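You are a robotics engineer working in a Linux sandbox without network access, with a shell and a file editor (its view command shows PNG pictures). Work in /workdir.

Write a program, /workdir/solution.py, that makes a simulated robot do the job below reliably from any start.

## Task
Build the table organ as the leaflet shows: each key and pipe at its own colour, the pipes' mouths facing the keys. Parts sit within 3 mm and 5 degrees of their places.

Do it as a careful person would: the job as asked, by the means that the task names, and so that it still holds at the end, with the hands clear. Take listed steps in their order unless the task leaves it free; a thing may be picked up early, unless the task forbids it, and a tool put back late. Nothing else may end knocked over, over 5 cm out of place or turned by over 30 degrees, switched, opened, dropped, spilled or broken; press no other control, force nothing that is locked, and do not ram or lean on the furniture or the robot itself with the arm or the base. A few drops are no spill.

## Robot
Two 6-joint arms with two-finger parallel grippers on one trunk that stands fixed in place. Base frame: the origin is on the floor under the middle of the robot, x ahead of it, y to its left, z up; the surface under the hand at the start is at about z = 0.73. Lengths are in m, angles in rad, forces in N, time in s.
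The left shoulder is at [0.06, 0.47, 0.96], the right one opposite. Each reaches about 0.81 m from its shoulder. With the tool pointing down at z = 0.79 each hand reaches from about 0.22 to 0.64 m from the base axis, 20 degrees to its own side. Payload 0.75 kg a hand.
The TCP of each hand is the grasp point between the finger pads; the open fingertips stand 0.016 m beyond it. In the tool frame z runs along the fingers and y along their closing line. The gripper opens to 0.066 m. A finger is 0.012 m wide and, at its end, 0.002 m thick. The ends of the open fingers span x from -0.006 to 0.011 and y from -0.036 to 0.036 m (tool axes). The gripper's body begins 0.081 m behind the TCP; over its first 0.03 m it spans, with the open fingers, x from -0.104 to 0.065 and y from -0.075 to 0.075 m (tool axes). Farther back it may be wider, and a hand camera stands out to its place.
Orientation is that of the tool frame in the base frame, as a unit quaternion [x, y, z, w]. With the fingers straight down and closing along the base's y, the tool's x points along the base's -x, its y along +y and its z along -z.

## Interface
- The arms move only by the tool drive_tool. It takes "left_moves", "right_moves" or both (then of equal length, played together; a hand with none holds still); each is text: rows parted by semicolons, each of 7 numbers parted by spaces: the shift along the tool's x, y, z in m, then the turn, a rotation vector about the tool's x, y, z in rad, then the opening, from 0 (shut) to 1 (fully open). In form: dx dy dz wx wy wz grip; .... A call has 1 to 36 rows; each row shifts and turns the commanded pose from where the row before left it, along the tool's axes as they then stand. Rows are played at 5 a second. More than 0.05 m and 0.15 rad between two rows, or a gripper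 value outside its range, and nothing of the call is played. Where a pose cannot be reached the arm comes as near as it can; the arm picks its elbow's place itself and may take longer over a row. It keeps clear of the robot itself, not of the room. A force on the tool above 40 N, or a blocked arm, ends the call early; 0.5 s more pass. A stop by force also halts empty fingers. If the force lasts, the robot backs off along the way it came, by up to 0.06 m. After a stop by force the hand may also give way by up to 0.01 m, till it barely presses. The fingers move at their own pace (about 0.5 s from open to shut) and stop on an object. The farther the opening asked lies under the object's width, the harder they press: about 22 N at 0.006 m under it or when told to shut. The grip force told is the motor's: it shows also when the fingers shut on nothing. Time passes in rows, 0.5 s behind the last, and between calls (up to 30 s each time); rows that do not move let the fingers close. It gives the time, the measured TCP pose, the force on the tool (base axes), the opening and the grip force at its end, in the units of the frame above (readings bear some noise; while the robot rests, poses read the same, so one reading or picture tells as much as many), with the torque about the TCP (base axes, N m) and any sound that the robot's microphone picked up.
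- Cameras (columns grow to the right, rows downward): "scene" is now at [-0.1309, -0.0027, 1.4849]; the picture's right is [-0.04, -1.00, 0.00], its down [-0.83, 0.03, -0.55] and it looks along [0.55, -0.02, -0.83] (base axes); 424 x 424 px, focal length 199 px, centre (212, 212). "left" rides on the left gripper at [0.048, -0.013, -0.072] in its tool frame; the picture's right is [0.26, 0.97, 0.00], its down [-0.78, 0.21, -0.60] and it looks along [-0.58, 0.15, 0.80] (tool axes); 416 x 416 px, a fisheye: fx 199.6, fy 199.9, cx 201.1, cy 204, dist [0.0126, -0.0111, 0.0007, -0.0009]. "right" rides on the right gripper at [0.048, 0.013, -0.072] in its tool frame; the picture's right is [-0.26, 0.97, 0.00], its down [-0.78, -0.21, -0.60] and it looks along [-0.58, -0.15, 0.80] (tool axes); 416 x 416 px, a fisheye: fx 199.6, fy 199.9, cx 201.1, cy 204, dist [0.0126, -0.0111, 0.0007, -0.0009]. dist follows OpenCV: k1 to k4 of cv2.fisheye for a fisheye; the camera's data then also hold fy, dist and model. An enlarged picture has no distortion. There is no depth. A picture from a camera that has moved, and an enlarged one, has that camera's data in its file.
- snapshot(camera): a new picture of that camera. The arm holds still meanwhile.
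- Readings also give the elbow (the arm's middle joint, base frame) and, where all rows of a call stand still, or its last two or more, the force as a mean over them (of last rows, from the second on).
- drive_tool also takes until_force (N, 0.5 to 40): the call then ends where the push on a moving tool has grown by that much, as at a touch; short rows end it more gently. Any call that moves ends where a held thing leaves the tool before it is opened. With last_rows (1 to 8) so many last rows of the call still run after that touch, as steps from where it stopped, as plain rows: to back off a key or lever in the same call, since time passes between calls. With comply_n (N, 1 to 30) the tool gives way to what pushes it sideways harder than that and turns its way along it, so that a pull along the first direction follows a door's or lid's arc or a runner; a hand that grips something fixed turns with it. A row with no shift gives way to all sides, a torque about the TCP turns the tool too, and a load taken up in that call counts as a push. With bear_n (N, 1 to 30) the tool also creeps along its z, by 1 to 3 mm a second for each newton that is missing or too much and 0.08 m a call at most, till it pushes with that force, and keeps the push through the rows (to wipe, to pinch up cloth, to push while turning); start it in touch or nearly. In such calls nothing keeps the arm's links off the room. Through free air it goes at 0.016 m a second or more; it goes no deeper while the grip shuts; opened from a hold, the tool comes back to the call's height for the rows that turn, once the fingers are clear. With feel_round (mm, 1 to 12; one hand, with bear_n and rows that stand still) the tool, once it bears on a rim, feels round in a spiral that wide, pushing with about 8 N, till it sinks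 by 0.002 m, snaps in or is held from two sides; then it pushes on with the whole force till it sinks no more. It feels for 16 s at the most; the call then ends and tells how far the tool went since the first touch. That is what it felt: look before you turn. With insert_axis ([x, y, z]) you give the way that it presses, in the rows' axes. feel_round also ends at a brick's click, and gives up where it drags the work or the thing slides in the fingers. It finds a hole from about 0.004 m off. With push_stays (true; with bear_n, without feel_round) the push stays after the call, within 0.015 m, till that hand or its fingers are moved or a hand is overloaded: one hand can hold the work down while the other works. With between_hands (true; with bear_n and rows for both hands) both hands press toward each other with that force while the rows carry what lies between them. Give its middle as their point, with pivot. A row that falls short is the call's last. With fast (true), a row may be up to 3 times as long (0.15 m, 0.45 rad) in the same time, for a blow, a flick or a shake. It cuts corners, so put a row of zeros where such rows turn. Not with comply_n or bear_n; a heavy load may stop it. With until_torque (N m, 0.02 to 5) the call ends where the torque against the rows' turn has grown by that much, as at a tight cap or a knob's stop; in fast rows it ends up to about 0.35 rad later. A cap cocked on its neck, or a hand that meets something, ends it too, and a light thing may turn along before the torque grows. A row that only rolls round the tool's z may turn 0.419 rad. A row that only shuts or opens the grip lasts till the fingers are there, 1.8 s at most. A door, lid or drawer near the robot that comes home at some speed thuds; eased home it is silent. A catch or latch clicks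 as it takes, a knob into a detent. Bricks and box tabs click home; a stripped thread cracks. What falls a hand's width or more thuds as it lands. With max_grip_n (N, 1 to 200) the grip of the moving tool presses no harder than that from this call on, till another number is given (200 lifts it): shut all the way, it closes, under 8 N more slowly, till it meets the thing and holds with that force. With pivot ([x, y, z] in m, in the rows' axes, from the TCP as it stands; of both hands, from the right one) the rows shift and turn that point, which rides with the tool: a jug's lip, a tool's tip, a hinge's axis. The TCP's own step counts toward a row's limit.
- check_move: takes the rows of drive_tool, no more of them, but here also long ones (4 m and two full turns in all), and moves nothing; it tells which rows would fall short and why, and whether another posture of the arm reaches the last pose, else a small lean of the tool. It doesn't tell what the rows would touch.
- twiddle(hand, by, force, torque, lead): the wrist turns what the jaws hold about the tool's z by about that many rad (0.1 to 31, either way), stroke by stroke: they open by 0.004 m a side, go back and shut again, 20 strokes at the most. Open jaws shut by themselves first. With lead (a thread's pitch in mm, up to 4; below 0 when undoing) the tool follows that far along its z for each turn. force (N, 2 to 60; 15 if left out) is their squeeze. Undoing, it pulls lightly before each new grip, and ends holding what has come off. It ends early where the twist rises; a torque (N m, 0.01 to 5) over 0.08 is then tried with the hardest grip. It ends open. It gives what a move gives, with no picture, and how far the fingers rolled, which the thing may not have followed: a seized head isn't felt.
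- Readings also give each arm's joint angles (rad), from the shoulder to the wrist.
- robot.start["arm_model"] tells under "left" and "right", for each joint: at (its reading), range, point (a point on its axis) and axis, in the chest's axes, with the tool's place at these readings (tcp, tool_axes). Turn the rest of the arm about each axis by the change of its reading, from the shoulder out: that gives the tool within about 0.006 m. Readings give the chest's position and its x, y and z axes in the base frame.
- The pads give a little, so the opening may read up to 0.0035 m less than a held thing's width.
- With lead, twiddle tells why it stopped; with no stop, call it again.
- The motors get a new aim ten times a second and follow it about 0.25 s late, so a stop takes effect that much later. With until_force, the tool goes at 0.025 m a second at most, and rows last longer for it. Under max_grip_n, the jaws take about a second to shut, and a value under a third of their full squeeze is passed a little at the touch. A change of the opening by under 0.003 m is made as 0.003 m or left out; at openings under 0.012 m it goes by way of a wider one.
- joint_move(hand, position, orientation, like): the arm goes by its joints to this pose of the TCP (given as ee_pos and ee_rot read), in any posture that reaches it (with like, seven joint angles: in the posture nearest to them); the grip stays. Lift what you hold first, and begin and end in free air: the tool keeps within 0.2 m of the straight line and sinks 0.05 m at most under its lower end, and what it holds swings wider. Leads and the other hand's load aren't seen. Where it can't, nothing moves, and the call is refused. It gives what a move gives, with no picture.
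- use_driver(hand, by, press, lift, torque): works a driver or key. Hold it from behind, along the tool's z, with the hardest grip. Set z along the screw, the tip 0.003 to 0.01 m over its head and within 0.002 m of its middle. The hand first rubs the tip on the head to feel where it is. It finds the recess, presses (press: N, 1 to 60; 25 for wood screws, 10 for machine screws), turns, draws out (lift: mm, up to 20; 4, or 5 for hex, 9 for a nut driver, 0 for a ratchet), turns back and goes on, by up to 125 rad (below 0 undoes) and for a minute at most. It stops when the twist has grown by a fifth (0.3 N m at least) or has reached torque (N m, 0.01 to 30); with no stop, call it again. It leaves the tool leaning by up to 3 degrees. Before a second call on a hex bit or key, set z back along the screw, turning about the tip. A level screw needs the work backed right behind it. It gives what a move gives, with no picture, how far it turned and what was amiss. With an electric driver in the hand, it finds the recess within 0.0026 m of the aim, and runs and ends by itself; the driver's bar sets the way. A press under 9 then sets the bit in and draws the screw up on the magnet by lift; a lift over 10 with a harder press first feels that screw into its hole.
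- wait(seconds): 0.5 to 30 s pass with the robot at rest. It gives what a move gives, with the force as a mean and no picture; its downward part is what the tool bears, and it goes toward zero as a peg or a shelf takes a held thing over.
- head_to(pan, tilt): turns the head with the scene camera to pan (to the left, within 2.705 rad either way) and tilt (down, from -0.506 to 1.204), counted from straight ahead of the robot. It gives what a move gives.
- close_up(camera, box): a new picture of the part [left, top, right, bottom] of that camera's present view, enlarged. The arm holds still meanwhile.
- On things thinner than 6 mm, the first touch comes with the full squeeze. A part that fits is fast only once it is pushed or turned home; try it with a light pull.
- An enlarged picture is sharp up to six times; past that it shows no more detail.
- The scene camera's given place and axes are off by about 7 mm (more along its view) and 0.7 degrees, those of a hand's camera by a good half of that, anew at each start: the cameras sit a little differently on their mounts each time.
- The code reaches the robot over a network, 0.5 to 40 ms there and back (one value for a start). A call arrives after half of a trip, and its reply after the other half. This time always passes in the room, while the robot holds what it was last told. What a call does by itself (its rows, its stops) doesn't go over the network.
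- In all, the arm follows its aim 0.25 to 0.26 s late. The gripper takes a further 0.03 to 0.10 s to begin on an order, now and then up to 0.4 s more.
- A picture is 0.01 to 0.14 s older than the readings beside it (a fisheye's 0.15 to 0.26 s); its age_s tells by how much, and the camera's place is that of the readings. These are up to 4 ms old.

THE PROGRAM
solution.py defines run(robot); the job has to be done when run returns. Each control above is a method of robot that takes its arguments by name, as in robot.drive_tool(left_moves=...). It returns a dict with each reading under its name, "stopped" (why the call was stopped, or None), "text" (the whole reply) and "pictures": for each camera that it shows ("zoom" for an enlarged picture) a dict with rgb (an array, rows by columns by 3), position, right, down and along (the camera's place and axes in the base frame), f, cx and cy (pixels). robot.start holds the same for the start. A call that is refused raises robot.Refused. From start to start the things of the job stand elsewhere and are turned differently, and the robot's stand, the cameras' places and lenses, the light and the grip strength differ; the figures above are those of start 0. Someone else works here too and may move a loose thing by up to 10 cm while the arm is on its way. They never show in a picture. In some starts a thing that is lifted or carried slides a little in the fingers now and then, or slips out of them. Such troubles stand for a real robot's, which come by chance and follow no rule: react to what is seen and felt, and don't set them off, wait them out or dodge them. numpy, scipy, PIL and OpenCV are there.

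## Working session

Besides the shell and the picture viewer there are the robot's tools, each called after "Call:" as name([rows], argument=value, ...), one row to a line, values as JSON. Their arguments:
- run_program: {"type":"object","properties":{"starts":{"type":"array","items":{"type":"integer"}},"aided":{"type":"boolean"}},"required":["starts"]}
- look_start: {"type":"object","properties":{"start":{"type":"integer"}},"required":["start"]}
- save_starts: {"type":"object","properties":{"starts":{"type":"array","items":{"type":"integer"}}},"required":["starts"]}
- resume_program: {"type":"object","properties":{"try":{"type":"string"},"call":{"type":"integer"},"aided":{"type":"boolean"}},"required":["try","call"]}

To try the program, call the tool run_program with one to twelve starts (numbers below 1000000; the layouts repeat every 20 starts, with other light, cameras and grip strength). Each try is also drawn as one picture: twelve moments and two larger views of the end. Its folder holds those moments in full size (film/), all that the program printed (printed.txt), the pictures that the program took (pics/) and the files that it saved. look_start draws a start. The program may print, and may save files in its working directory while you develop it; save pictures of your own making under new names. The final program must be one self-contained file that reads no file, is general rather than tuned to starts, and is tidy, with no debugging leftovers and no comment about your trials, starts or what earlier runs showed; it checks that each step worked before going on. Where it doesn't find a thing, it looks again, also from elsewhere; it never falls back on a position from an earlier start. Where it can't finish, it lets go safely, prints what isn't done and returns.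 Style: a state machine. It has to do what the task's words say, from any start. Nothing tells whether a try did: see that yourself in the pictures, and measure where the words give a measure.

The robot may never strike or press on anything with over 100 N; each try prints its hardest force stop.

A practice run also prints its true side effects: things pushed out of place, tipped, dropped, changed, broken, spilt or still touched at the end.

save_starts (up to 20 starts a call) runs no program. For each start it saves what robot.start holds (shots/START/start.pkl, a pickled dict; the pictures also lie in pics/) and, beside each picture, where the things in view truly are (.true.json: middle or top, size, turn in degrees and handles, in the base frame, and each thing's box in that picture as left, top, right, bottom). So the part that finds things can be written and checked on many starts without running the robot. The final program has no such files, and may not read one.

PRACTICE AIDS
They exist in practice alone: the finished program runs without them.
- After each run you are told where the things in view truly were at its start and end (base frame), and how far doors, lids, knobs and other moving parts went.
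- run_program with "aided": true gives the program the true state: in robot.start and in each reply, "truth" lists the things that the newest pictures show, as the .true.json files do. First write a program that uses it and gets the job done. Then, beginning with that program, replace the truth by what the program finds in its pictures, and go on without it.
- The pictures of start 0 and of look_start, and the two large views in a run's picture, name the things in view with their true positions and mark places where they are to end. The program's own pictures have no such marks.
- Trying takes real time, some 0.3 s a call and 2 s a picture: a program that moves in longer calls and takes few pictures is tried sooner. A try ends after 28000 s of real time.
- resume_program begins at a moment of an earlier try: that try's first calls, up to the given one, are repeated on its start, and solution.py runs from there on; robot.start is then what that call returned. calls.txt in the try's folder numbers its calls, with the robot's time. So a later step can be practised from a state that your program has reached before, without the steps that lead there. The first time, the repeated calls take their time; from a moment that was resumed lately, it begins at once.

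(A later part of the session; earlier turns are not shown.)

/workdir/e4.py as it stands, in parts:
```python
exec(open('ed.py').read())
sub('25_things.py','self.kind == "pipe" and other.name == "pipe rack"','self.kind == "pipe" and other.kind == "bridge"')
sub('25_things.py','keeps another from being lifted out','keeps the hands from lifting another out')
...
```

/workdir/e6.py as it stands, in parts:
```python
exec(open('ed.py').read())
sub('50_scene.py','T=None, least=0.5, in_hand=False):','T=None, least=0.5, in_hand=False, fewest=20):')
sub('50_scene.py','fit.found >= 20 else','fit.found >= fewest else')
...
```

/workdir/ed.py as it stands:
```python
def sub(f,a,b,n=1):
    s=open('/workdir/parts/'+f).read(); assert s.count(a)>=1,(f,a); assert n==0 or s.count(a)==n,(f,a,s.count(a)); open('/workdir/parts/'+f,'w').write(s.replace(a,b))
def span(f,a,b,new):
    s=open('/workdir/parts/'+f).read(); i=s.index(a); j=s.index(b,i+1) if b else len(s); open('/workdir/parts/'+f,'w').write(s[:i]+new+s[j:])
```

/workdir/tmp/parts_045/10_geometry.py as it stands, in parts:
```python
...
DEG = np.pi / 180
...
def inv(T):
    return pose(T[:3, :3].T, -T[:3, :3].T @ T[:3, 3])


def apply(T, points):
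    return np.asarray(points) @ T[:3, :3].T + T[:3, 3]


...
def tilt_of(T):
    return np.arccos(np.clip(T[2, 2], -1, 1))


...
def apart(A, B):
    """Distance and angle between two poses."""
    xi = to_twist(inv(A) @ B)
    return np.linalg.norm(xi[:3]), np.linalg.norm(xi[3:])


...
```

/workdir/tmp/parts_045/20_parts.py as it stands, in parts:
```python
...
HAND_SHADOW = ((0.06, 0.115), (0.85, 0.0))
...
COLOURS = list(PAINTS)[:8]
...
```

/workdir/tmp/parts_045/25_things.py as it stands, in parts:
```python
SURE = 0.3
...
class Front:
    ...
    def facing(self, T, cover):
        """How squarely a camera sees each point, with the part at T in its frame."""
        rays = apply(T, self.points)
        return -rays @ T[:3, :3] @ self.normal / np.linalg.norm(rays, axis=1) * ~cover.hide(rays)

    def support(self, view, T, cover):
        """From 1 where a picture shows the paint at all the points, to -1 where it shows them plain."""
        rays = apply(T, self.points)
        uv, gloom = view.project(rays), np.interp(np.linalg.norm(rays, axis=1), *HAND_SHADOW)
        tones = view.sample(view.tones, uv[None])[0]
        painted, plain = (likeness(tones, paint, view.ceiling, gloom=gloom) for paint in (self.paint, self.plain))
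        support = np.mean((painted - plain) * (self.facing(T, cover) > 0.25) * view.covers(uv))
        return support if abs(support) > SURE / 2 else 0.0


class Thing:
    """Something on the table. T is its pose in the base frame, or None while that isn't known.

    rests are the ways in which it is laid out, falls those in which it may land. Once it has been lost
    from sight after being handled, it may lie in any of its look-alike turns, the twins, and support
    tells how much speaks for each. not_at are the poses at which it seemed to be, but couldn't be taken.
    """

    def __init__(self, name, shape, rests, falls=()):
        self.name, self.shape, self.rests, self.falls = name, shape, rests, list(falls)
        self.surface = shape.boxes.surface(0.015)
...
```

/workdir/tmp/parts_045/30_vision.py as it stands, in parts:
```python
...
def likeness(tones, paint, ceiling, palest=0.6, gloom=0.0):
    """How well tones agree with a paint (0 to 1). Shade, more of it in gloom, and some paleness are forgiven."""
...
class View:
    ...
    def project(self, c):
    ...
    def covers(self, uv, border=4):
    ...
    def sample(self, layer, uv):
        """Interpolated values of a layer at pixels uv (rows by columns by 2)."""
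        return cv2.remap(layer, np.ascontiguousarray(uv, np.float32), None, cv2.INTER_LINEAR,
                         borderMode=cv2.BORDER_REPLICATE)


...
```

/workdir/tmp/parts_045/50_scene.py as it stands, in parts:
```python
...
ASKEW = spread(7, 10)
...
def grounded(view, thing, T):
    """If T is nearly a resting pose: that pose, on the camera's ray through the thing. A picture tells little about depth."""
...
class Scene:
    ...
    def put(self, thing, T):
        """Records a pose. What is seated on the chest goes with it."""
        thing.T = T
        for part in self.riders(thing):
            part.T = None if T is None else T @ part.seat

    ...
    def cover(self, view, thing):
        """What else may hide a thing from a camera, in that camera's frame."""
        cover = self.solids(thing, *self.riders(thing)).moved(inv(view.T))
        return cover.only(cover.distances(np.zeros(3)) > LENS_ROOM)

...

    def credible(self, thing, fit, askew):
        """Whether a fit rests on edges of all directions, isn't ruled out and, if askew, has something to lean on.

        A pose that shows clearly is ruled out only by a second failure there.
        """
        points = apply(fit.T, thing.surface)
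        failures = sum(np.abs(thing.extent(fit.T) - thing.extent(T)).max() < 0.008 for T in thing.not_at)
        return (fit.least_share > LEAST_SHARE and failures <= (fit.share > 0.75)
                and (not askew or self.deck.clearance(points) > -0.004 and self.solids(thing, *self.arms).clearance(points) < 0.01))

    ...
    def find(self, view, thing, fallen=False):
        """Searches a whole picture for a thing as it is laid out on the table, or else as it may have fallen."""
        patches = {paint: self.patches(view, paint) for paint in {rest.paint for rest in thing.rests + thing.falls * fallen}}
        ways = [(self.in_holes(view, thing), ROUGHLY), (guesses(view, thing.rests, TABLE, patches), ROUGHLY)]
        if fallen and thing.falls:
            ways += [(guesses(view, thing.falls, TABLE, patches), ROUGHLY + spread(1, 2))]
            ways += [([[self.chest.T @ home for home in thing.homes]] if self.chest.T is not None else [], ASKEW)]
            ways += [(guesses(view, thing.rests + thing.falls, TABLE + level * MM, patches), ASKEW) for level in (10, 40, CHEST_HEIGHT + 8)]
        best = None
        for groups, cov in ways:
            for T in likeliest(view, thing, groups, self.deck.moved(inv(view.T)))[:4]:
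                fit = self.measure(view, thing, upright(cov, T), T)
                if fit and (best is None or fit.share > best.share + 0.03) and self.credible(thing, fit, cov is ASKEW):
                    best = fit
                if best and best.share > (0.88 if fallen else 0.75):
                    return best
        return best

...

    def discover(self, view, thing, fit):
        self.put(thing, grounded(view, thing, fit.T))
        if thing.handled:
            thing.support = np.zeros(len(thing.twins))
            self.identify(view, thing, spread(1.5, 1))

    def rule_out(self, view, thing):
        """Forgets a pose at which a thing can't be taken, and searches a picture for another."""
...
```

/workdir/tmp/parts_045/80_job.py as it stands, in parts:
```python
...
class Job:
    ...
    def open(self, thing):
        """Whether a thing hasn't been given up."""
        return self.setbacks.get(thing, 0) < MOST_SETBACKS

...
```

```bash
cd /workdir && cat > e82.py <<'E'
exec(open('ed.py').read())
span('25_things.py','    def support(self, view, T, cover):','\n\nclass Thing:','''    def shown(self, view, T, cover, paints):
        """How much a picture shows of each of some paints at the points, from 0 to 1."""
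        rays = apply(T, self.points)
        uv, gloom = view.project(rays), np.interp(np.linalg.norm(rays, axis=1), *HAND_SHADOW)
        tones, seen = view.sample(view.tones, uv[None])[0], (self.facing(T, cover) > 0.25) * view.covers(uv)
        return np.array([np.mean(likeness(tones, paint, view.ceiling, gloom=gloom) * seen) for paint in paints])

    def support(self, view, T, cover):
        """From 1 where a picture shows the paint at all the points, to -1 where it shows them plain."""
        painted, plain = self.shown(view, T, cover, (self.paint, self.plain))
        return painted - plain if abs(painted - plain) > SURE / 2 else 0.0

    def mistakable(self, view, T, cover):
        """Whether a picture may as well show the colour of another note at the points."""
        notes = self.shown(view, T, cover, range(len(COLOURS)))
        return self.paint < len(notes) and np.delete(notes, self.paint).max() > max(0.05, notes[self.paint] / 2)
''')
sub('50_scene.py','''    def credible(self, thing, fit, askew):
        """Whether a fit rests on edges of all directions, isn't ruled out and, if askew, has something to lean on.
''','''    def credible(self, view, thing, fit, askew):
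        """Whether a fit rests on edges of all directions, has its own colour, isn't ruled out and, if askew, has something to lean on.
''')
sub('50_scene.py','''        points = apply(fit.T, thing.surface)
        failures''','''        if thing in self.parts and tilt_of(fit.T) < 30 * DEG and thing.front.mistakable(view, inv(view.T) @ fit.T, self.cover(view, thing)):
            return False
        points = apply(fit.T, thing.surface)
        failures''')
sub('50_scene.py','self.credible(thing, fit, cov is ASKEW)','self.credible(view, thing, fit, cov is ASKEW)')
sub('50_scene.py','''    def discover(self, view, thing, fit):
        self.put(thing, grounded(view, thing, fit.T))
''','''    def discover(self, view, thing, fit):
        """Records a thing that was found. Another that was taken to be at that very spot has to be sought again."""
        for other in self.parts:
            if not other.handled and other.T is not None and apart(other.T, fit.T)[0] < 0.012:
                other.T = None
        self.put(thing, grounded(view, thing, fit.T))
''')
E
python e82.py && ./build.sh dev/debug.py dev/todo.py && cat t58.py | cut -c1-250; cat lib.py | head -8 | cut -c1-200
```

```text
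# search regression on the first two surveys
exec(open('rp.py').read())
ns=[int(n) for n in re.findall(r'survey \[(\d+)\]',TXT)][:2]; o=[]
for n in ns:
    w,v=at(n,True); sc=w.scene
    if n==ns[0]: sc.calibrated=False; sc.head_error=np.eye(4); v=sc.from_head(v.picture)
    for a in sc.arms: a.read=posture_for(a.side,[pose(DOWN,np.array(PARKING)*(1,-SIDES[a.side],1))])[1][0]-a.offset
    old={t.name:t.T for t in sc.loose()}
    for t in sc.loose(): t.T=None
    t0=time.time(); sc.mark_deck(v); sc.search(v); t1=time.time(); sc.mark_clutter(v); bad=[]
    for t in sc.loose():
        if t.T is not None and old[t.name] is not None and np.abs(t.extent(t.T)-t.extent(old[t.name])).max()>.008: bad.append((t.name,txt(t.T),txt(old[t.name])))
    was=re.search(r'survey \[%d\] missing (\[.*?\])'%n,TXT)[1]; now=[t.name for t in sc.missing()]
    o.append('%s %s deck %.1f %.1f clutter %d %.0f+%.1fs'%('' if str(now)==was else 'was %s now %s'%(was,now),bad or '',(sc.deck.T[0,0,3]-DECK.T[0,0,3])*1e3,yaw_of(sc.deck.T[0])/DEG,len(sc.clutter.T),t1-t0,time.time()-t1))
print(ARG[1],' |'.join(o))
import numpy as np, cv2, pickle, json, glob, time, sys
from scipy.spatial.transform import Rotation
for _f in sorted(glob.glob('/workdir/parts/*.py')):
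    exec(compile(open(_f).read(),_f,'exec'))
np.set_printoptions(suppress=True,linewidth=200)
J6=[0,1,3,4,5,6]
def loadpic(p):
    d=json.load(open(p[:-4]+'.json')); d['rgb']=cv2.imread(p)[...,::-1].copy(); return d
```

```bash
cd /workdir && export OMP_NUM_THREADS=1; (for r in 46.270 36.230 35.210 32.110 30.90 46.271 36.231; do python t58.py $r 2>&1 | tail -n1 | cut -c1-330; done > tmp/a.txt &  for r in 46.272 46.273 46.274 46.275 46.276 46.277 46.278 46.279 35.206; do python t58.py $r 2>&1 | tail -n1| cut -c1-330; done > tmp/b.txt; wait); cat tmp/a.txt tmp/b.txt
```

```text
46.270  [('purple key', ([422.0, -432.0, 730.0], [-78.0, 0.0, 0.0]), ([428.0, -437.0, 721.0], [-78.0, -0.0, -0.0]))] deck 13.4 -0.7 clutter 39 6+0.2s |was ['purple pipe'] now [] [('purple pipe', ([564.0, 292.0, 736.0], [-139.0, 0.0, 0.0]), ([577.0, 287.0, 737.0], [-139.0, -0.0, 0.0]))] deck 4.8 0.2 clutter 42 7+0.2s
36.230  [('chest', ([548.0, -155.0, 796.0], [-93.0, 0.0, 0.0]), ([541.0, -153.0, 803.0], [-93.0, 0.0, -1.0])), ('key rail', ([320.0, -213.0, 730.0], [90.0, 0.0, 0.0]), ([316.0, -211.0, 737.0], [90.0, -0.0, 1.0])), ('pipe rack', ([400.0, -119.0, 730.0], [93.0, 0.0, 0.0]), ([395.0, -118.0, 737.0], [93.0, -0.0, 0.0]))] deck 1.0 0.4
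35.210  [('chest', ([546.0, -151.0, 796.0], [-93.0, 0.0, 0.0]), ([553.0, -153.0, 789.0], [-93.0, -0.0, 0.0])), ('teal key', ([460.0, -505.0, 730.0], [50.0, 0.0, 0.0]), ([466.0, -511.0, 722.0], [50.0, 0.0, -0.0])), ('key rail', ([323.0, -206.0, 730.0], [89.0, 0.0, 0.0]), ([327.0, -208.0, 722.0], [89.0, 0.0, 0.0])), ('pipe stand',
32.110 was ['orange pipe'] now ['purple pipe', 'orange pipe']  deck -6.9 -0.6 clutter 45 5+0.2s |  deck 4.6 0.2 clutter 45 6+0.2s
30.90  [('chest', ([543.0, -132.0, 796.0], [-92.0, 0.0, 0.0]), ([549.0, -134.0, 790.0], [-92.0, -1.0, 1.0])), ('teal key', ([457.0, -486.0, 730.0], [50.0, 0.0, 0.0]), ([463.0, -491.0, 722.0], [50.0, 0.0, -0.0])), ('pink key', ([552.0, -402.0, 730.0], [-90.0, 0.0, 0.0]), ([559.0, -407.0, 722.0], [-90.0, -1.0, -0.0])), ('key rail'
46.271   deck 12.0 0.9 clutter 42 6+0.2s |  deck 3.0 0.0 clutter 42 6+0.2s
36.231   deck -7.9 -0.4 clutter 54 8+0.2s |  deck 0.3 -0.3 clutter 42 7+0.2s
46.272   deck -1.3 -0.2 clutter 42 6+0.2s |  deck 3.0 -0.8 clutter 42 6+0.2s
46.273   deck -6.2 -0.1 clutter 60 8+0.2s |  deck -0.3 -0.2 clutter 60 6+0.3s
46.274  [('teal pipe', ([314.0, 347.0, 736.0], [-84.0, 0.0, 0.0]), ([319.0, 352.0, 728.0], [-84.0, 0.0, 0.0])), ('pipe stand', ([355.0, 326.0, 730.0], [102.0, 0.0, 0.0]), ([360.0, 330.0, 722.0], [102.0, 0.0, -0.0]))] deck -5.5 -0.3 clutter 54 5+0.3s |  deck -1.6 0.3 clutter 54 5+0.2s
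46.275  [('pink key', ([489.0, -220.0, 730.0], [-113.0, 0.0, 0.0]), ([496.0, -223.0, 721.0], [-113.0, -0.0, 0.0]))] deck -5.8 -0.7 clutter 48 6+0.2s |  deck 2.9 0.1 clutter 48 7+0.2s
46.276  [('green key', ([334.0, -230.0, 730.0], [-86.0, 0.0, 0.0]), ([339.0, -232.0, 721.0], [-86.0, -0.0, -0.0])), ('purple key', ([358.0, -282.0, 730.0], [-84.0, 0.0, 0.0]), ([363.0, -286.0, 721.0], [-84.0, -0.0, 0.0])), ('pipe rack', ([345.0, -23.0, 730.0], [-91.0, 0.0, 0.0]), ([350.0, -24.0, 721.0], [-91.0, 1.0, 0.0]))] deck
46.277  [('pipe stand', ([319.0, 277.0, 730.0], [108.0, 0.0, 0.0]), ([315.0, 274.0, 738.0], [108.0, -0.0, -0.0]))] deck 1.0 0.0 clutter 57 5+0.2s |  deck 5.0 0.0 clutter 54 4+0.2s
46.278  [('purple pipe', ([449.0, 308.0, 716.0], [-85.0, -1.0, -0.0]), ([419.0, 291.0, 757.0], [-85.0, 1.0, 0.0]))] deck -2.5 0.0 clutter 54 3+0.3s |  deck 7.0 0.1 clutter 54 4+0.3s
46.279  [('green pipe', ([493.0, 400.0, 756.0], [-62.0, 0.0, -0.0]), ([421.0, 392.0, 743.0], [-87.0, 0.0, 1.0]))] deck -5.0 0.3 clutter 48 7+0.2s |  deck 0.5 -0.2 clutter 48 10+0.2s
35.206  [('green pipe', ([417.0, 353.0, 736.0], [-97.0, 0.0, 0.0]), ([298.0, 282.0, 706.0], [-100.0, -2.0, -1.0]))] deck 6.1 -0.1 clutter 51 7+0.2s |  deck -0.5 0.0 clutter 51 5+0.2s
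```

```bash
cd /workdir && for d in runs/03[3-9]_* runs/04*_*; do f=$d/full.txt; [ -f $f ] || continue; n=$(grep -c "Setback.*\(left the tool\|has left the hand\)" $f); r=$(tail -n2 $f | head -n1 | cut -c1-70); if [ $n -gt 0 ] || [ "$r" != "The organ is built." ]; then what=$(awk '/^\[[0-9]+ [0-9]+s\]/{p=$3" "$4} /Setback.*(left the tool|has left the hand)/{printf "%s ",p}' $f); echo "${d#runs/} slips $n $what | $r"; fi; done; ls -d runs/03[3-9]_* runs/04*_* | wc -l
```

```text
033_start160 slips 0  | Not in place: key rail.
033_start163 slips 2 red key: key rail:  | The organ is built.
033_start177 slips 0  | Not in place: key rail.
033_start180 slips 0  | Not in place: key rail.
034_start202 slips 3 pink key: pink key: pipe rack:  | The organ is built.
034_start214 slips 0  | Not in place: orange key, yellow key, green key, teal key, blue key, p
035_start206 slips 1 green key:  | The organ is built.
035_start207 slips 1 orange key:  | Not in place: orange key.
035_start214 slips 2 purple key: pipe rack:  | The organ is built.
035_start220 slips 1 teal key:  | The organ is built.
035_start229 slips 1   | The organ is built.
036_start225 slips 1 pink key:  | The organ is built.
036_start232 slips 0  | Not in place: red key, orange key, teal key, pink key.
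044_start1000 slips 2 green key: teal key:  | The organ is built.
044_start1129 slips 0  | Not in place: key rail.
045_start245 slips 0  | Not in place: pipe rack, red pipe, orange pipe, yellow pipe, green pip
045_start249 slips 2    | The organ is built.
045_start258 slips 1   | Not in place: key rail, pipe rack, red pipe, orange pipe, yellow pipe,
046_start270 slips 0  | Not in place: purple pipe, pink pipe.
046_start275 slips 1 yellow key:  | The organ is built.
046_start279 slips 1 yellow key:  | The organ is built.
84
```

```bash
cd /workdir && cat mall.sh && cp -r parts tmp/parts_047 && (nohup ./mall.sh 7 slip=0.01 move=0.02 > tmp/mall7.txt 2>&1 &)
```

```text
#!/bin/bash
# mall.sh seed [opts]: all layouts in the mock
cd /workdir; export OMP_NUM_THREADS=1; s=$1; shift
python mock.py "$@" $(for n in 9 0 4 7 10 1 2 3 5 6; do echo $n:$s; done) > tmp/ma.txt 2>&1 &
python mock.py "$@" $(for n in 11 12 16 14 18 8 13 15 17 19; do echo $n:$s; done) > tmp/mb.txt 2>&1; wait
cat tmp/ma.txt tmp/mb.txt | sed "s/can't be taken to its place as it is h[a-z]*/NOWAY/g; s/pull \[[^]]*\]/pull/g" | cut -c1-250
```

Call:
run_program(starts=[280,281,282,283,284,285,286,287,288,289,290,291])

```text
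start 280: the program ran to its end; ended at 1241 s after 1279 calls; force stops 0; side effects: none; picture: runs/047_start280/film.png
truly, at the start (base frame, m): organ wind chest middle [0.497, -0.026, 0.769], turned 87.0 degrees; black key rail middle [0.271, 0.009, 0.748], turned -91.0 degrees; pipe rack board middle [0.358, -0.001, 0.75], turned -95.0 degrees; red organ key middle [0.597, -0.286, 0.738], turned -168.0 degrees; orange organ key middle [0.373, -0.339, 0.738], turned -80.0 degrees; yellow organ key middle [0.498, -0.514, 0.738], turned -172.0 degrees; green organ key middle [0.317, -0.236, 0.738], turned -97.0 degrees; teal organ key middle [0.336, -0.468, 0.738], turned -174.0 degrees; blue organ key middle [0.466, -0.332, 0.738], turned 154.0 degrees; purple organ key middle [0.333, -0.287, 0.738], turned -88.0 degrees; pink organ key middle [0.488, -0.251, 0.738], turned -85.0 degrees; red lipped organ pipe middle [0.448, 0.271, 0.841], turned -81.0 degrees; orange lipped organ pipe middle [0.445, 0.388, 0.833], turned -103.0 degrees; yellow lipped organ pipe middle [0.45, 0.213, 0.825], turned -84.0 degrees; green lipped organ pipe middle [0.447, 0.329, 0.821], turned -69.0 degrees; teal lipped organ pipe middle [0.375, 0.328, 0.815], turned -95.0 degrees
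truly, at the end (base frame, m): organ wind chest middle [0.497, -0.026, 0.769], turned 87.0 degrees; black key rail middle [0.505, -0.026, 0.805], turned -93.0 degrees; pipe rack board middle [0.441, -0.023, 0.806], turned -93.0 degrees; red organ key middle [0.532, -0.154, 0.804], turned 87.0 degrees; orange organ key middle [0.532, -0.119, 0.804], turned 87.0 degrees; yellow organ key middle [0.535, -0.081, 0.804], turned 87.0 degrees; green organ key middle [0.537, -0.045, 0.804], turned 88.0 degrees; teal organ key middle [0.539, -0.011, 0.804], turned 87.0 degrees; blue organ key middle [0.54, 0.026, 0.804], turned 87.0 degrees; purple organ key middle [0.541, 0.063, 0.804], turned 87.0 degrees; pink organ key middle [0.543, 0.097, 0.804], turned 87.0 degrees; red lipped organ pipe middle [0.437, -0.15, 0.891], turned 88.0 degrees; orange lipped organ pipe middle [0.439, -0.114, 0.883], turned 87.0 degrees; yellow lipped organ pipe middle [0.441, -0.078, 0.875], turned 87.0 degrees; green lipped organ pipe middle [0.442, -0.042, 0.872], turned 87.0 degrees; teal lipped organ pipe middle [0.444, -0.005, 0.865], turned 88.0 degrees
Setback: the pink key can't be taken to its place as it is held.
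Setback: the orange pipe doesn't sit right.
Setback: the green pipe doesn't sit right.
Setback: the blue pipe doesn't sit right.
The organ is built.

start 281: the program ran to its end; ended at 1316 s after 1333 calls; force stops 0; side effects: none; picture: runs/047_start281/film.png
truly, at the start (base frame, m): organ wind chest middle [0.45, -0.051, 0.769], turned -89.0 degrees; black key rail middle [0.225, 0.056, 0.748], turned -91.0 degrees; pipe rack board middle [0.282, 0.026, 0.75], turned -92.0 degrees; red organ key middle [0.457, -0.342, 0.738], turned -75.0 degrees; orange organ key middle [0.286, -0.421, 0.738], turned -82.0 degrees; yellow organ key middle [0.483, -0.553, 0.738], turned 108.0 degrees; green organ key middle [0.249, -0.194, 0.738], turned -91.0 degrees; teal organ key middle [0.303, -0.5, 0.738], turned 90.0 degrees; blue organ key middle [0.435, -0.399, 0.738], turned -101.0 degrees; purple organ key middle [0.33, -0.268, 0.738], turned -84.0 degrees; pink organ key middle [0.451, -0.284, 0.738], turned -105.0 degrees; red lipped organ pipe middle [0.517, 0.313, 0.841], turned -54.0 degrees; orange lipped organ pipe middle [0.463, 0.415, 0.833], turned -76.0 degrees; yellow lipped organ pipe middle [0.545, 0.262, 0.825], turned -57.0 degrees; green lipped organ pipe middle [0.49, 0.364, 0.821], turned -42.0 degrees; teal lipped organ pipe middle [0.426, 0.33, 0.815], turned -68.0 degrees
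truly, at the end (base frame, m): organ wind chest middle [0.451, -0.052, 0.769], turned -89.0 degrees; black key rail middle [0.444, -0.053, 0.805], turned -89.0 degrees; pipe rack board middle [0.507, -0.052, 0.806], turned -89.0 degrees; red organ key middle [0.409, 0.072, 0.804], turned -89.0 degrees; orange organ key middle [0.41, 0.037, 0.804], turned -89.0 degrees; yellow organ key middle [0.411, 0.002, 0.804], turned -89.0 degrees; green organ key middle [0.412, -0.035, 0.804], turned -89.0 degrees; teal organ key middle [0.412, -0.07, 0.804], turned -89.0 degrees; blue organ key middle [0.413, -0.107, 0.804], turned -89.0 degrees; purple organ key middle [0.413, -0.143, 0.804], turned -89.0 degrees; pink organ key middle [0.414, -0.179, 0.804], turned -89.0 degrees; red lipped organ pipe middle [0.505, 0.075, 0.891], turned -89.0 degrees; orange lipped organ pipe middle [0.505, 0.038, 0.883], turned -90.0 degrees; yellow lipped organ pipe middle [0.506, 0.002, 0.875], turned -89.0 degrees; green lipped organ pipe middle [0.505, -0.034, 0.872], turned -89.0 degrees; teal lipped organ pipe middle [0.506, -0.069, 0.865], turned -89.0 degrees
Setback: the green pipe doesn't sit right.
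Setback: the green pipe doesn't sit right.
The organ is built.

start 282: the program ran to its end; ended at 1353 s after 1380 calls; force stops 0; side effects: none; picture: runs/047_start282/film.png
truly, at the start (base frame, m): organ wind chest middle [0.482, 0.022, 0.769], turned -92.0 degrees; black key rail middle [0.259, 0.022, 0.748], turned -91.0 degrees; pipe rack board middle [0.342, 0.027, 0.75], turned -85.0 degrees; red organ key middle [0.532, -0.27, 0.738], turned -80.0 degrees; orange organ key middle [0.461, -0.406, 0.738], turned -96.0 degrees; yellow organ key middle [0.515, -0.485, 0.738], turned -178.0 degrees; green organ key middle [0.362, -0.231, 0.738], turned -106.0 degrees; teal organ key middle [0.278, -0.462, 0.738], turned 36.0 degrees; blue organ key middle [0.506, -0.341, 0.738], turned -114.0 degrees; purple organ key middle [0.378, -0.33, 0.738], turned -81.0 degrees; pink organ key middle [0.477, -0.203, 0.738], turned -100.0 degrees; red lipped organ pipe middle [0.549, 0.339, 0.841], turned -65.0 degrees; orange lipped organ pipe middle [0.515, 0.451, 0.833], turned -87.0 degrees; yellow lipped organ pipe middle [0.567, 0.284, 0.825], turned -68.0 degrees; green lipped organ pipe middle [0.532, 0.395, 0.821], turned -53.0 degrees; teal lipped organ pipe middle [0.463, 0.374, 0.815], turned -79.0 degrees
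truly, at the end (base frame, m): organ wind chest middle [0.483, 0.021, 0.769], turned -92.0 degrees; black key rail middle [0.475, 0.021, 0.805], turned -92.0 degrees; pipe rack board middle [0.539, 0.019, 0.806], turned -92.0 degrees; red organ key middle [0.448, 0.149, 0.804], turned -92.0 degrees; orange organ key middle [0.446, 0.114, 0.804], turned -92.0 degrees; yellow organ key middle [0.445, 0.077, 0.804], turned -92.0 degrees; green organ key middle [0.443, 0.041, 0.804], turned -92.0 degrees; teal organ key middle [0.443, 0.005, 0.804], turned -91.0 degrees; blue organ key middle [0.44, -0.032, 0.804], turned -92.0 degrees; purple organ key middle [0.439, -0.068, 0.804], turned -92.0 degrees; pink organ key middle [0.439, -0.103, 0.804], turned -92.0 degrees; red lipped organ pipe middle [0.542, 0.145, 0.891], turned -92.0 degrees; orange lipped organ pipe middle [0.54, 0.11, 0.883], turned -93.0 degrees; yellow lipped organ pipe middle [0.539, 0.074, 0.875], turned -92.0 degrees; green lipped organ pipe middle [0.538, 0.038, 0.872], turned -92.0 degrees; teal lipped organ pipe middle [0.537, 0.001, 0.865], turned -92.0 degrees
Setback: the red key can't be taken to its place as it is held.
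Setback: the orange key can't be taken to its place as it is held.
The organ is built.

start 283: the program ran to its end; ended at 1461 s after 1455 calls; force stops 0; side effects: none; picture: runs/047_start283/film.png
truly, at the start (base frame, m): organ wind chest middle [0.487, 0.013, 0.769], turned -91.0 degrees; black key rail middle [0.278, -0.01, 0.748], turned -89.0 degrees; pipe rack board middle [0.358, 0.013, 0.75], turned -90.0 degrees; red organ key middle [0.454, -0.296, 0.738], turned -92.0 degrees; orange organ key middle [0.347, -0.377, 0.738], turned -63.0 degrees; yellow organ key middle [0.491, -0.453, 0.738], turned 158.0 degrees; green organ key middle [0.325, -0.222, 0.738], turned 110.0 degrees; teal organ key middle [0.286, -0.492, 0.738], turned 144.0 degrees; blue organ key middle [0.562, -0.329, 0.738], turned -117.0 degrees; purple organ key middle [0.301, -0.294, 0.738], turned -73.0 degrees; pink organ key middle [0.562, -0.229, 0.738], turned 3.0 degrees; red lipped organ pipe middle [0.471, 0.332, 0.841], turned -74.0 degrees; orange lipped organ pipe middle [0.455, 0.448, 0.833], turned -96.0 degrees; yellow lipped organ pipe middle [0.479, 0.275, 0.825], turned -77.0 degrees; green lipped organ pipe middle [0.463, 0.389, 0.821], turned -62.0 degrees; teal lipped organ pipe middle [0.391, 0.38, 0.815], turned -88.0 degrees
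truly, at the end (base frame, m): organ wind chest middle [0.489, 0.013, 0.769], turned -90.0 degrees; black key rail middle [0.481, 0.013, 0.805], turned -90.0 degrees; pipe rack board middle [0.544, 0.013, 0.806], turned -90.0 degrees; red organ key middle [0.45, 0.14, 0.804], turned -91.0 degrees; orange organ key middle [0.449, 0.104, 0.804], turned -90.0 degrees; yellow organ key middle [0.449, 0.067, 0.804], turned -90.0 degrees; green organ key middle [0.45, 0.032, 0.804], turned -90.0 degrees; teal organ key middle [0.449, -0.004, 0.804], turned -90.0 degrees; blue organ key middle [0.448, -0.04, 0.804], turned -90.0 degrees; purple organ key middle [0.447, -0.077, 0.804], turned -90.0 degrees; pink organ key middle [0.448, -0.112, 0.804], turned -91.0 degrees; red lipped organ pipe middle [0.543, 0.139, 0.891], turned -91.0 degrees; orange lipped organ pipe middle [0.544, 0.102, 0.883], turned -90.0 degrees; yellow lipped organ pipe middle [0.543, 0.067, 0.875], turned -90.0 degrees; green lipped organ pipe middle [0.543, 0.031, 0.872], turned -91.0 degrees; teal lipped organ pipe middle [0.543, -0.005, 0.865], turned -91.0 degrees
Setback: the purple key isn't where it was.
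Setback: the red pipe doesn't sit right.
Setback: the orange pipe doesn't sit right.
Setback: the red pipe doesn't sit right.
The organ is built.

start 284: the program ran to its end; ended at 1467 s after 1439 calls; force stops 0; side effects: none; picture: runs/047_start284/film.png
truly, at the start (base frame, m): organ wind chest middle [0.491, -0.014, 0.769], turned -87.0 degrees; black key rail middle [0.263, -0.049, 0.748], turned -88.0 degrees; pipe rack board middle [0.326, 0.024, 0.75], turned -92.0 degrees; red organ key middle [0.601, -0.303, 0.738], turned -62.0 degrees; orange organ key middle [0.354, -0.395, 0.738], turned -96.0 degrees; yellow organ key middle [0.562, -0.482, 0.738], turned -30.0 degrees; green organ key middle [0.363, -0.254, 0.738], turned -96.0 degrees; teal organ key middle [0.441, -0.523, 0.738], turned 109.0 degrees; blue organ key middle [0.517, -0.33, 0.738], turned -12.0 degrees; purple organ key middle [0.361, -0.312, 0.738], turned -82.0 degrees; pink organ key middle [0.483, -0.229, 0.738], turned 76.0 degrees; red lipped organ pipe middle [0.586, 0.307, 0.841], turned -89.0 degrees; orange lipped organ pipe middle [0.6, 0.423, 0.833], turned -111.0 degrees; yellow lipped organ pipe middle [0.58, 0.25, 0.825], turned -92.0 degrees; green lipped organ pipe middle [0.593, 0.365, 0.821], turned -77.0 degrees; teal lipped organ pipe middle [0.522, 0.374, 0.815], turned -103.0 degrees
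truly, at the end (base frame, m): organ wind chest middle [0.497, -0.013, 0.769], turned -86.0 degrees; black key rail middle [0.489, -0.013, 0.805], turned -86.0 degrees; pipe rack board middle [0.553, -0.009, 0.806], turned -86.0 degrees; red organ key middle [0.448, 0.111, 0.804], turned -87.0 degrees; orange organ key middle [0.452, 0.075, 0.804], turned -86.0 degrees; yellow organ key middle [0.453, 0.038, 0.804], turned -86.0 degrees; green organ key middle [0.457, 0.002, 0.804], turned -86.0 degrees; teal organ key middle [0.459, -0.034, 0.804], turned -86.0 degrees; blue organ key middle [0.462, -0.069, 0.804], turned -87.0 degrees; purple organ key middle [0.462, -0.105, 0.804], turned -87.0 degrees; pink organ key middle [0.465, -0.141, 0.804], turned -87.0 degrees; red lipped organ pipe middle [0.544, 0.117, 0.891], turned -86.0 degrees; orange lipped organ pipe middle [0.545, 0.081, 0.883], turned -86.0 degrees; yellow lipped organ pipe middle [0.548, 0.045, 0.875], turned -86.0 degrees; green lipped organ pipe middle [0.55, 0.008, 0.872], turned -86.0 degrees; teal lipped organ pipe middle [0.552, -0.028, 0.865], turned -86.0 degrees
Setback: the red key can't be taken to its place as it is held.
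Setback: the orange key isn't where it was.
Setback: the orange pipe doesn't sit right.
The organ is built.

start 285: the program ran to its end; ended at 1373 s after 1374 calls; force stops 0; side effects: none; picture: runs/047_start285/film.png
truly, at the start (base frame, m): organ wind chest middle [0.493, -0.05, 0.769], turned -90.0 degrees; black key rail middle [0.265, -0.043, 0.748], turned -96.0 degrees; pipe rack board middle [0.352, -0.054, 0.75], turned -98.0 degrees; red organ key middle [0.494, -0.343, 0.738], turned -112.0 degrees; orange organ key middle [0.376, -0.391, 0.738], turned -99.0 degrees; yellow organ key middle [0.425, -0.525, 0.738], turned -41.0 degrees; green organ key middle [0.359, -0.256, 0.738], turned 88.0 degrees; teal organ key middle [0.282, -0.376, 0.738], turned -8.0 degrees; blue organ key middle [0.49, -0.453, 0.738], turned 179.0 degrees; purple organ key middle [0.369, -0.327, 0.738], turned -97.0 degrees; pink organ key middle [0.469, -0.266, 0.738], turned 78.0 degrees; red lipped organ pipe middle [0.455, 0.23, 0.841], turned -88.0 degrees; orange lipped organ pipe middle [0.467, 0.346, 0.833], turned -110.0 degrees; yellow lipped organ pipe middle [0.449, 0.172, 0.825], turned -91.0 degrees; green lipped organ pipe middle [0.461, 0.287, 0.821], turned -76.0 degrees; teal lipped organ pipe middle [0.389, 0.295, 0.815], turned -102.0 degrees
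truly, at the end (base frame, m): organ wind chest middle [0.492, -0.051, 0.769], turned -90.0 degrees; black key rail middle [0.485, -0.051, 0.805], turned 90.0 degrees; pipe rack board middle [0.549, -0.052, 0.806], turned -90.0 degrees; red organ key middle [0.452, 0.075, 0.804], turned -90.0 degrees; orange organ key middle [0.453, 0.039, 0.804], turned -90.0 degrees; yellow organ key middle [0.453, 0.003, 0.804], turned -90.0 degrees; green organ key middle [0.452, -0.033, 0.804], turned -90.0 degrees; teal organ key middle [0.452, -0.07, 0.804], turned -90.0 degrees; blue organ key middle [0.453, -0.105, 0.804], turned -90.0 degrees; purple organ key middle [0.453, -0.141, 0.804], turned -90.0 degrees; pink organ key middle [0.452, -0.177, 0.804], turned -90.0 degrees; red lipped organ pipe middle [0.547, 0.074, 0.891], turned -90.0 degrees; orange lipped organ pipe middle [0.547, 0.039, 0.883], turned -90.0 degrees; yellow lipped organ pipe middle [0.547, 0.002, 0.875], turned -90.0 degrees; green lipped organ pipe middle [0.547, -0.033, 0.872], turned -90.0 degrees; teal lipped organ pipe middle [0.547, -0.069, 0.865], turned -91.0 degrees
Setback: the right arm was stopped: stopped (right hand): the held thing left the tool; the commanded pose is now the measured one.
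Setback: the red key can't be taken to its place as it is held.
Setback: the red key isn't where it was.
The organ is built.

start 286: the program ran to its end; ended at 1726 s after 1649 calls; force stops 0; side effects: none; picture: runs/047_start286/film.png
truly, at the start (base frame, m): organ wind chest middle [0.479, 0.02, 0.769], turned -92.0 degrees; black key rail middle [0.266, -0.017, 0.748], turned -95.0 degrees; pipe rack board middle [0.346, 0.0, 0.75], turned -91.0 degrees; red organ key middle [0.498, -0.257, 0.738], turned -73.0 degrees; orange organ key middle [0.432, -0.409, 0.738], turned -89.0 degrees; yellow organ key middle [0.534, -0.482, 0.738], turned -127.0 degrees; green organ key middle [0.339, -0.236, 0.738], turned 112.0 degrees; teal organ key middle [0.411, -0.498, 0.738], turned -52.0 degrees; blue organ key middle [0.469, -0.342, 0.738], turned -113.0 degrees; purple organ key middle [0.335, -0.309, 0.738], turned -106.0 degrees; pink organ key middle [0.58, -0.268, 0.738], turned 171.0 degrees; red lipped organ pipe middle [0.382, 0.302, 0.841], turned -108.0 degrees; orange lipped organ pipe middle [0.434, 0.407, 0.833], turned -130.0 degrees; yellow lipped organ pipe middle [0.357, 0.25, 0.825], turned -111.0 degrees; green lipped organ pipe middle [0.408, 0.354, 0.821], turned -96.0 degrees; teal lipped organ pipe middle [0.343, 0.386, 0.815], turned -122.0 degrees
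truly, at the end (base frame, m): organ wind chest middle [0.475, 0.019, 0.769], turned -93.0 degrees; black key rail middle [0.468, 0.02, 0.805], turned -93.0 degrees; pipe rack board middle [0.532, 0.017, 0.806], turned -93.0 degrees; red organ key middle [0.443, 0.148, 0.804], turned -93.0 degrees; orange organ key middle [0.442, 0.112, 0.804], turned -93.0 degrees; yellow organ key middle [0.438, 0.075, 0.804], turned -93.0 degrees; green organ key middle [0.436, 0.04, 0.804], turned -93.0 degrees; teal organ key middle [0.434, 0.004, 0.804], turned -93.0 degrees; blue organ key middle [0.431, -0.033, 0.804], turned -93.0 degrees; purple organ key middle [0.43, -0.068, 0.804], turned -94.0 degrees; pink organ key middle [0.428, -0.104, 0.804], turned -93.0 degrees; red lipped organ pipe middle [0.537, 0.142, 0.891], turned -93.0 degrees; orange lipped organ pipe middle [0.535, 0.106, 0.883], turned -93.0 degrees; yellow lipped organ pipe middle [0.533, 0.07, 0.875], turned -93.0 degrees; green lipped organ pipe middle [0.531, 0.034, 0.872], turned -93.0 degrees; teal lipped organ pipe middle [0.529, -0.001, 0.865], turned -93.0 degrees
Setback: the red key can't be taken to its place as it is held.
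Setback: the right arm was stopped: stopped (right hand): the held thing left the tool; the commanded pose is now the measured one.
Setback: no hand can reach the green key.
Setback: no hand can reach the green key.
Setback: the green key isn't where it was.
Setback: no hand can reach the green key.
Setback: the red pipe doesn't sit right.
The organ is built.

start 287: the program ran to its end; ended at 1354 s after 1362 calls; force stops 0; side effects: none; picture: runs/047_start287/film.png
truly, at the start (base frame, m): organ wind chest middle [0.507, -0.026, 0.769], turned -90.0 degrees; black key rail middle [0.269, -0.088, 0.748], turned -92.0 degrees; pipe rack board middle [0.333, 0.051, 0.75], turned -92.0 degrees; red organ key middle [0.539, -0.341, 0.738], turned -73.0 degrees; orange organ key middle [0.335, -0.45, 0.738], turned -168.0 degrees; yellow organ key middle [0.471, -0.484, 0.738], turned -147.0 degrees; green organ key middle [0.355, -0.179, 0.738], turned -77.0 degrees; teal organ key middle [0.407, -0.467, 0.738], turned 6.0 degrees; blue organ key middle [0.361, -0.283, 0.738], turned -112.0 degrees; purple organ key middle [0.414, -0.363, 0.738], turned -97.0 degrees; pink organ key middle [0.541, -0.261, 0.738], turned -93.0 degrees; red lipped organ pipe middle [0.558, 0.262, 0.841], turned -92.0 degrees; orange lipped organ pipe middle [0.579, 0.377, 0.833], turned -114.0 degrees; yellow lipped organ pipe middle [0.547, 0.205, 0.825], turned -95.0 degrees; green lipped organ pipe middle [0.568, 0.319, 0.821], turned -80.0 degrees; teal lipped organ pipe middle [0.497, 0.332, 0.815], turned -106.0 degrees
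truly, at the end (base frame, m): organ wind chest middle [0.507, -0.026, 0.769], turned -90.0 degrees; black key rail middle [0.499, -0.026, 0.805], turned 90.0 degrees; pipe rack board middle [0.563, -0.026, 0.806], turned -90.0 degrees; red organ key middle [0.467, 0.1, 0.804], turned -90.0 degrees; orange organ key middle [0.466, 0.063, 0.804], turned -90.0 degrees; yellow organ key middle [0.467, 0.028, 0.804], turned -90.0 degrees; green organ key middle [0.467, -0.008, 0.804], turned -90.0 degrees; teal organ key middle [0.467, -0.044, 0.804], turned -90.0 degrees; blue organ key middle [0.467, -0.081, 0.804], turned -90.0 degrees; purple organ key middle [0.467, -0.116, 0.804], turned -90.0 degrees; pink organ key middle [0.468, -0.152, 0.804], turned -90.0 degrees; red lipped organ pipe middle [0.561, 0.099, 0.891], turned -90.0 degrees; orange lipped organ pipe middle [0.561, 0.063, 0.883], turned -89.0 degrees; yellow lipped organ pipe middle [0.562, 0.028, 0.875], turned -91.0 degrees; green lipped organ pipe middle [0.562, -0.009, 0.872], turned -90.0 degrees; teal lipped organ pipe middle [0.561, -0.045, 0.865], turned -90.0 degrees
Setback: the red key can't be taken to its place as it is held.
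The organ is built.

start 288: the program ran to its end; ended at 1406 s after 1409 calls; force stops 0; side effects: none; picture: runs/047_start288/film.png
truly, at the start (base frame, m): organ wind chest middle [0.44, -0.062, 0.769], turned -93.0 degrees; black key rail middle [0.222, 0.103, 0.748], turned -87.0 degrees; pipe rack board middle [0.287, -0.056, 0.75], turned -87.0 degrees; red organ key middle [0.494, -0.342, 0.738], turned -107.0 degrees; orange organ key middle [0.299, -0.406, 0.738], turned 112.0 degrees; yellow organ key middle [0.5, -0.499, 0.738], turned 36.0 degrees; green organ key middle [0.254, -0.293, 0.738], turned -75.0 degrees; teal organ key middle [0.296, -0.477, 0.738], turned -61.0 degrees; blue organ key middle [0.457, -0.403, 0.738], turned -79.0 degrees; purple organ key middle [0.36, -0.341, 0.738], turned -73.0 degrees; pink organ key middle [0.517, -0.281, 0.738], turned 75.0 degrees; red lipped organ pipe middle [0.439, 0.271, 0.841], turned -80.0 degrees; orange lipped organ pipe middle [0.435, 0.388, 0.833], turned -102.0 degrees; yellow lipped organ pipe middle [0.441, 0.213, 0.825], turned -83.0 degrees; green lipped organ pipe middle [0.437, 0.329, 0.821], turned -68.0 degrees; teal lipped organ pipe middle [0.365, 0.327, 0.815], turned -94.0 degrees
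truly, at the end (base frame, m): organ wind chest middle [0.44, -0.062, 0.769], turned -93.0 degrees; black key rail middle [0.432, -0.061, 0.805], turned -93.0 degrees; pipe rack board middle [0.496, -0.065, 0.806], turned 87.0 degrees; red organ key middle [0.408, 0.067, 0.804], turned -93.0 degrees; orange organ key middle [0.406, 0.03, 0.804], turned -93.0 degrees; yellow organ key middle [0.403, -0.006, 0.804], turned -93.0 degrees; green organ key middle [0.402, -0.042, 0.804], turned -93.0 degrees; teal organ key middle [0.399, -0.078, 0.804], turned -93.0 degrees; blue organ key middle [0.398, -0.113, 0.804], turned -93.0 degrees; purple organ key middle [0.396, -0.15, 0.804], turned -93.0 degrees; pink organ key middle [0.394, -0.186, 0.804], turned -93.0 degrees; red lipped organ pipe middle [0.501, 0.061, 0.891], turned -93.0 degrees; orange lipped organ pipe middle [0.5, 0.025, 0.883], turned -93.0 degrees; yellow lipped organ pipe middle [0.497, -0.01, 0.875], turned -93.0 degrees; green lipped organ pipe middle [0.495, -0.047, 0.872], turned -93.0 degrees; teal lipped organ pipe middle [0.494, -0.082, 0.865], turned -93.0 degrees
Setback: the red key doesn't go in.
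Setback: the red key doesn't go in.
Setback: the red pipe doesn't sit right.
Setback: the red pipe doesn't sit right.
The organ is built.

start 289: the program ran to its end; ended at 1663 s after 1543 calls; force stops 0; side effects: none; picture: runs/047_start289/film.png
truly, at the start (base frame, m): organ wind chest middle [0.617, -0.064, 0.769], turned 8.0 degrees; black key rail middle [0.315, -0.192, 0.748], turned -95.0 degrees; pipe rack board middle [0.398, -0.116, 0.75], turned -91.0 degrees; red organ key middle [0.632, -0.419, 0.738], turned -69.0 degrees; orange organ key middle [0.369, -0.506, 0.738], turned 97.0 degrees; yellow organ key middle [0.612, -0.662, 0.738], turned 167.0 degrees; green organ key middle [0.354, -0.396, 0.738], turned -73.0 degrees; teal organ key middle [0.376, -0.577, 0.738], turned 57.0 degrees; blue organ key middle [0.516, -0.585, 0.738], turned -36.0 degrees; purple organ key middle [0.43, -0.452, 0.738], turned -93.0 degrees; pink organ key middle [0.607, -0.278, 0.738], turned 90.0 degrees; red lipped organ pipe middle [0.545, 0.199, 0.841], turned -73.0 degrees; orange lipped organ pipe middle [0.527, 0.315, 0.833], turned -95.0 degrees; yellow lipped organ pipe middle [0.553, 0.142, 0.825], turned -76.0 degrees; green lipped organ pipe middle [0.536, 0.256, 0.821], turned -61.0 degrees; teal lipped organ pipe middle [0.465, 0.246, 0.815], turned -87.0 degrees
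truly, at the end (base frame, m): organ wind chest middle [0.439, -0.035, 0.769], turned 1.0 degrees; black key rail middle [0.44, -0.042, 0.805], turned 1.0 degrees; pipe rack board middle [0.439, 0.022, 0.806], turned -179.0 degrees; red organ key middle [0.313, -0.076, 0.804], turned 1.0 degrees; orange organ key middle [0.35, -0.076, 0.804], turned 0.0 degrees; yellow organ key middle [0.387, -0.074, 0.804], turned 1.0 degrees; green organ key middle [0.421, -0.074, 0.804], turned 2.0 degrees; teal organ key middle [0.458, -0.075, 0.804], turned 1.0 degrees; blue organ key middle [0.495, -0.074, 0.804], turned 1.0 degrees; purple organ key middle [0.53, -0.074, 0.804], turned 1.0 degrees; pink organ key middle [0.567, -0.073, 0.804], turned 1.0 degrees; red lipped organ pipe middle [0.313, 0.019, 0.891], turned 0.0 degrees; orange lipped organ pipe middle [0.348, 0.019, 0.883], turned 1.0 degrees; yellow lipped organ pipe middle [0.385, 0.019, 0.875], turned 0.0 degrees; green lipped organ pipe middle [0.421, 0.02, 0.872], turned 1.0 degrees; teal lipped organ pipe middle [0.457, 0.02, 0.865], turned 1.0 degrees
Setback: the blue key doesn't go in.
Setback: the pink key can't be taken to its place as it is held.
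Setback: the orange pipe doesn't sit right.
Setback: the blue pipe can't be taken to its place as it is held.
Setback: the blue pipe isn't where it was.
The organ is built.

start 290: the program ran to its end; ended at 1193 s after 1241 calls; force stops 0; side effects: none; picture: runs/047_start290/film.png
truly, at the start (base frame, m): organ wind chest middle [0.543, -0.15, 0.769], turned -93.0 degrees; black key rail middle [0.317, -0.207, 0.748], turned -90.0 degrees; pipe rack board middle [0.397, -0.115, 0.75], turned -87.0 degrees; red organ key middle [0.666, -0.389, 0.738], turned -109.0 degrees; orange organ key middle [0.324, -0.467, 0.738], turned 18.0 degrees; yellow organ key middle [0.558, -0.582, 0.738], turned -85.0 degrees; green organ key middle [0.402, -0.377, 0.738], turned -95.0 degrees; teal organ key middle [0.458, -0.509, 0.738], turned 50.0 degrees; blue organ key middle [0.633, -0.505, 0.738], turned -45.0 degrees; purple organ key middle [0.416, -0.434, 0.738], turned -77.0 degrees; pink organ key middle [0.554, -0.425, 0.738], turned -90.0 degrees; red lipped organ pipe middle [0.566, 0.153, 0.841], turned -111.0 degrees; orange lipped organ pipe middle [0.623, 0.254, 0.833], turned -133.0 degrees; yellow lipped organ pipe middle [0.537, 0.102, 0.825], turned -114.0 degrees; green lipped organ pipe middle [0.594, 0.203, 0.821], turned -99.0 degrees; teal lipped organ pipe middle [0.532, 0.239, 0.815], turned -125.0 degrees
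truly, at the end (base frame, m): organ wind chest middle [0.543, -0.15, 0.769], turned -93.0 degrees; black key rail middle [0.536, -0.15, 0.805], turned 87.0 degrees; pipe rack board middle [0.599, -0.153, 0.806], turned -93.0 degrees; red organ key middle [0.509, -0.023, 0.804], turned -93.0 degrees; orange organ key middle [0.508, -0.059, 0.804], turned -92.0 degrees; yellow organ key middle [0.507, -0.094, 0.804], turned -93.0 degrees; green organ key middle [0.505, -0.13, 0.804], turned -93.0 degrees; teal organ key middle [0.503, -0.167, 0.804], turned -92.0 degrees; blue organ key middle [0.501, -0.202, 0.804], turned -92.0 degrees; purple organ key middle [0.498, -0.239, 0.804], turned -93.0 degrees; pink organ key middle [0.497, -0.275, 0.804], turned -93.0 degrees; red lipped organ pipe middle [0.604, -0.027, 0.891], turned -93.0 degrees; orange lipped organ pipe middle [0.602, -0.064, 0.883], turned -93.0 degrees; yellow lipped organ pipe middle [0.6, -0.1, 0.875], turned -93.0 degrees; green lipped organ pipe middle [0.598, -0.136, 0.872], turned -93.0 degrees; teal lipped organ pipe middle [0.597, -0.171, 0.865], turned -93.0 degrees
Setback: the yellow key isn't where it was.
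The organ is built.

start 291: the program ran to its end; ended at 1662 s after 1678 calls; force stops 0; side effects: none; picture: runs/047_start291/film.png
truly, at the start (base frame, m): organ wind chest middle [0.545, 0.056, 0.769], turned -92.0 degrees; black key rail middle [0.3, 0.068, 0.748], turned -90.0 degrees; pipe rack board middle [0.391, 0.055, 0.75], turned -87.0 degrees; red organ key middle [0.556, -0.237, 0.738], turned -89.0 degrees; orange organ key middle [0.381, -0.287, 0.738], turned -85.0 degrees; yellow organ key middle [0.507, -0.414, 0.738], turned 50.0 degrees; green organ key middle [0.429, -0.174, 0.738], turned 118.0 degrees; teal organ key middle [0.348, -0.392, 0.738], turned 169.0 degrees; blue organ key middle [0.492, -0.339, 0.738], turned -98.0 degrees; purple organ key middle [0.425, -0.242, 0.738], turned -83.0 degrees; pink organ key middle [0.568, -0.175, 0.738], turned -75.0 degrees; red lipped organ pipe middle [0.474, 0.353, 0.841], turned -105.0 degrees; orange lipped organ pipe middle [0.52, 0.46, 0.833], turned -127.0 degrees; yellow lipped organ pipe middle [0.451, 0.3, 0.825], turned -108.0 degrees; green lipped organ pipe middle [0.497, 0.406, 0.821], turned -93.0 degrees; teal lipped organ pipe middle [0.431, 0.435, 0.815], turned -119.0 degrees
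truly, at the end (base frame, m): organ wind chest middle [0.5, 0.052, 0.769], turned -91.0 degrees; black key rail middle [0.492, 0.052, 0.805], turned -91.0 degrees; pipe rack board middle [0.555, 0.05, 0.806], turned 89.0 degrees; red organ key middle [0.463, 0.18, 0.804], turned -91.0 degrees; orange organ key middle [0.462, 0.143, 0.804], turned -92.0 degrees; yellow organ key middle [0.462, 0.106, 0.804], turned -91.0 degrees; green organ key middle [0.46, 0.072, 0.804], turned -92.0 degrees; teal organ key middle [0.459, 0.035, 0.804], turned -91.0 degrees; blue organ key middle [0.457, -0.001, 0.804], turned -91.0 degrees; purple organ key middle [0.458, -0.037, 0.804], turned -91.0 degrees; pink organ key middle [0.456, -0.073, 0.804], turned -92.0 degrees; red lipped organ pipe middle [0.557, 0.177, 0.891], turned -92.0 degrees; orange lipped organ pipe middle [0.556, 0.141, 0.883], turned -91.0 degrees; yellow lipped organ pipe middle [0.555, 0.104, 0.875], turned -92.0 degrees; green lipped organ pipe middle [0.554, 0.069, 0.872], turned -91.0 degrees; teal lipped organ pipe middle [0.553, 0.032, 0.865], turned -92.0 degrees
Setback: the red pipe doesn't sit right.
Setback: the red pipe doesn't sit right.
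Setback: the red pipe doesn't sit right.
Setback: the red pipe doesn't sit right.
The organ is built.
```

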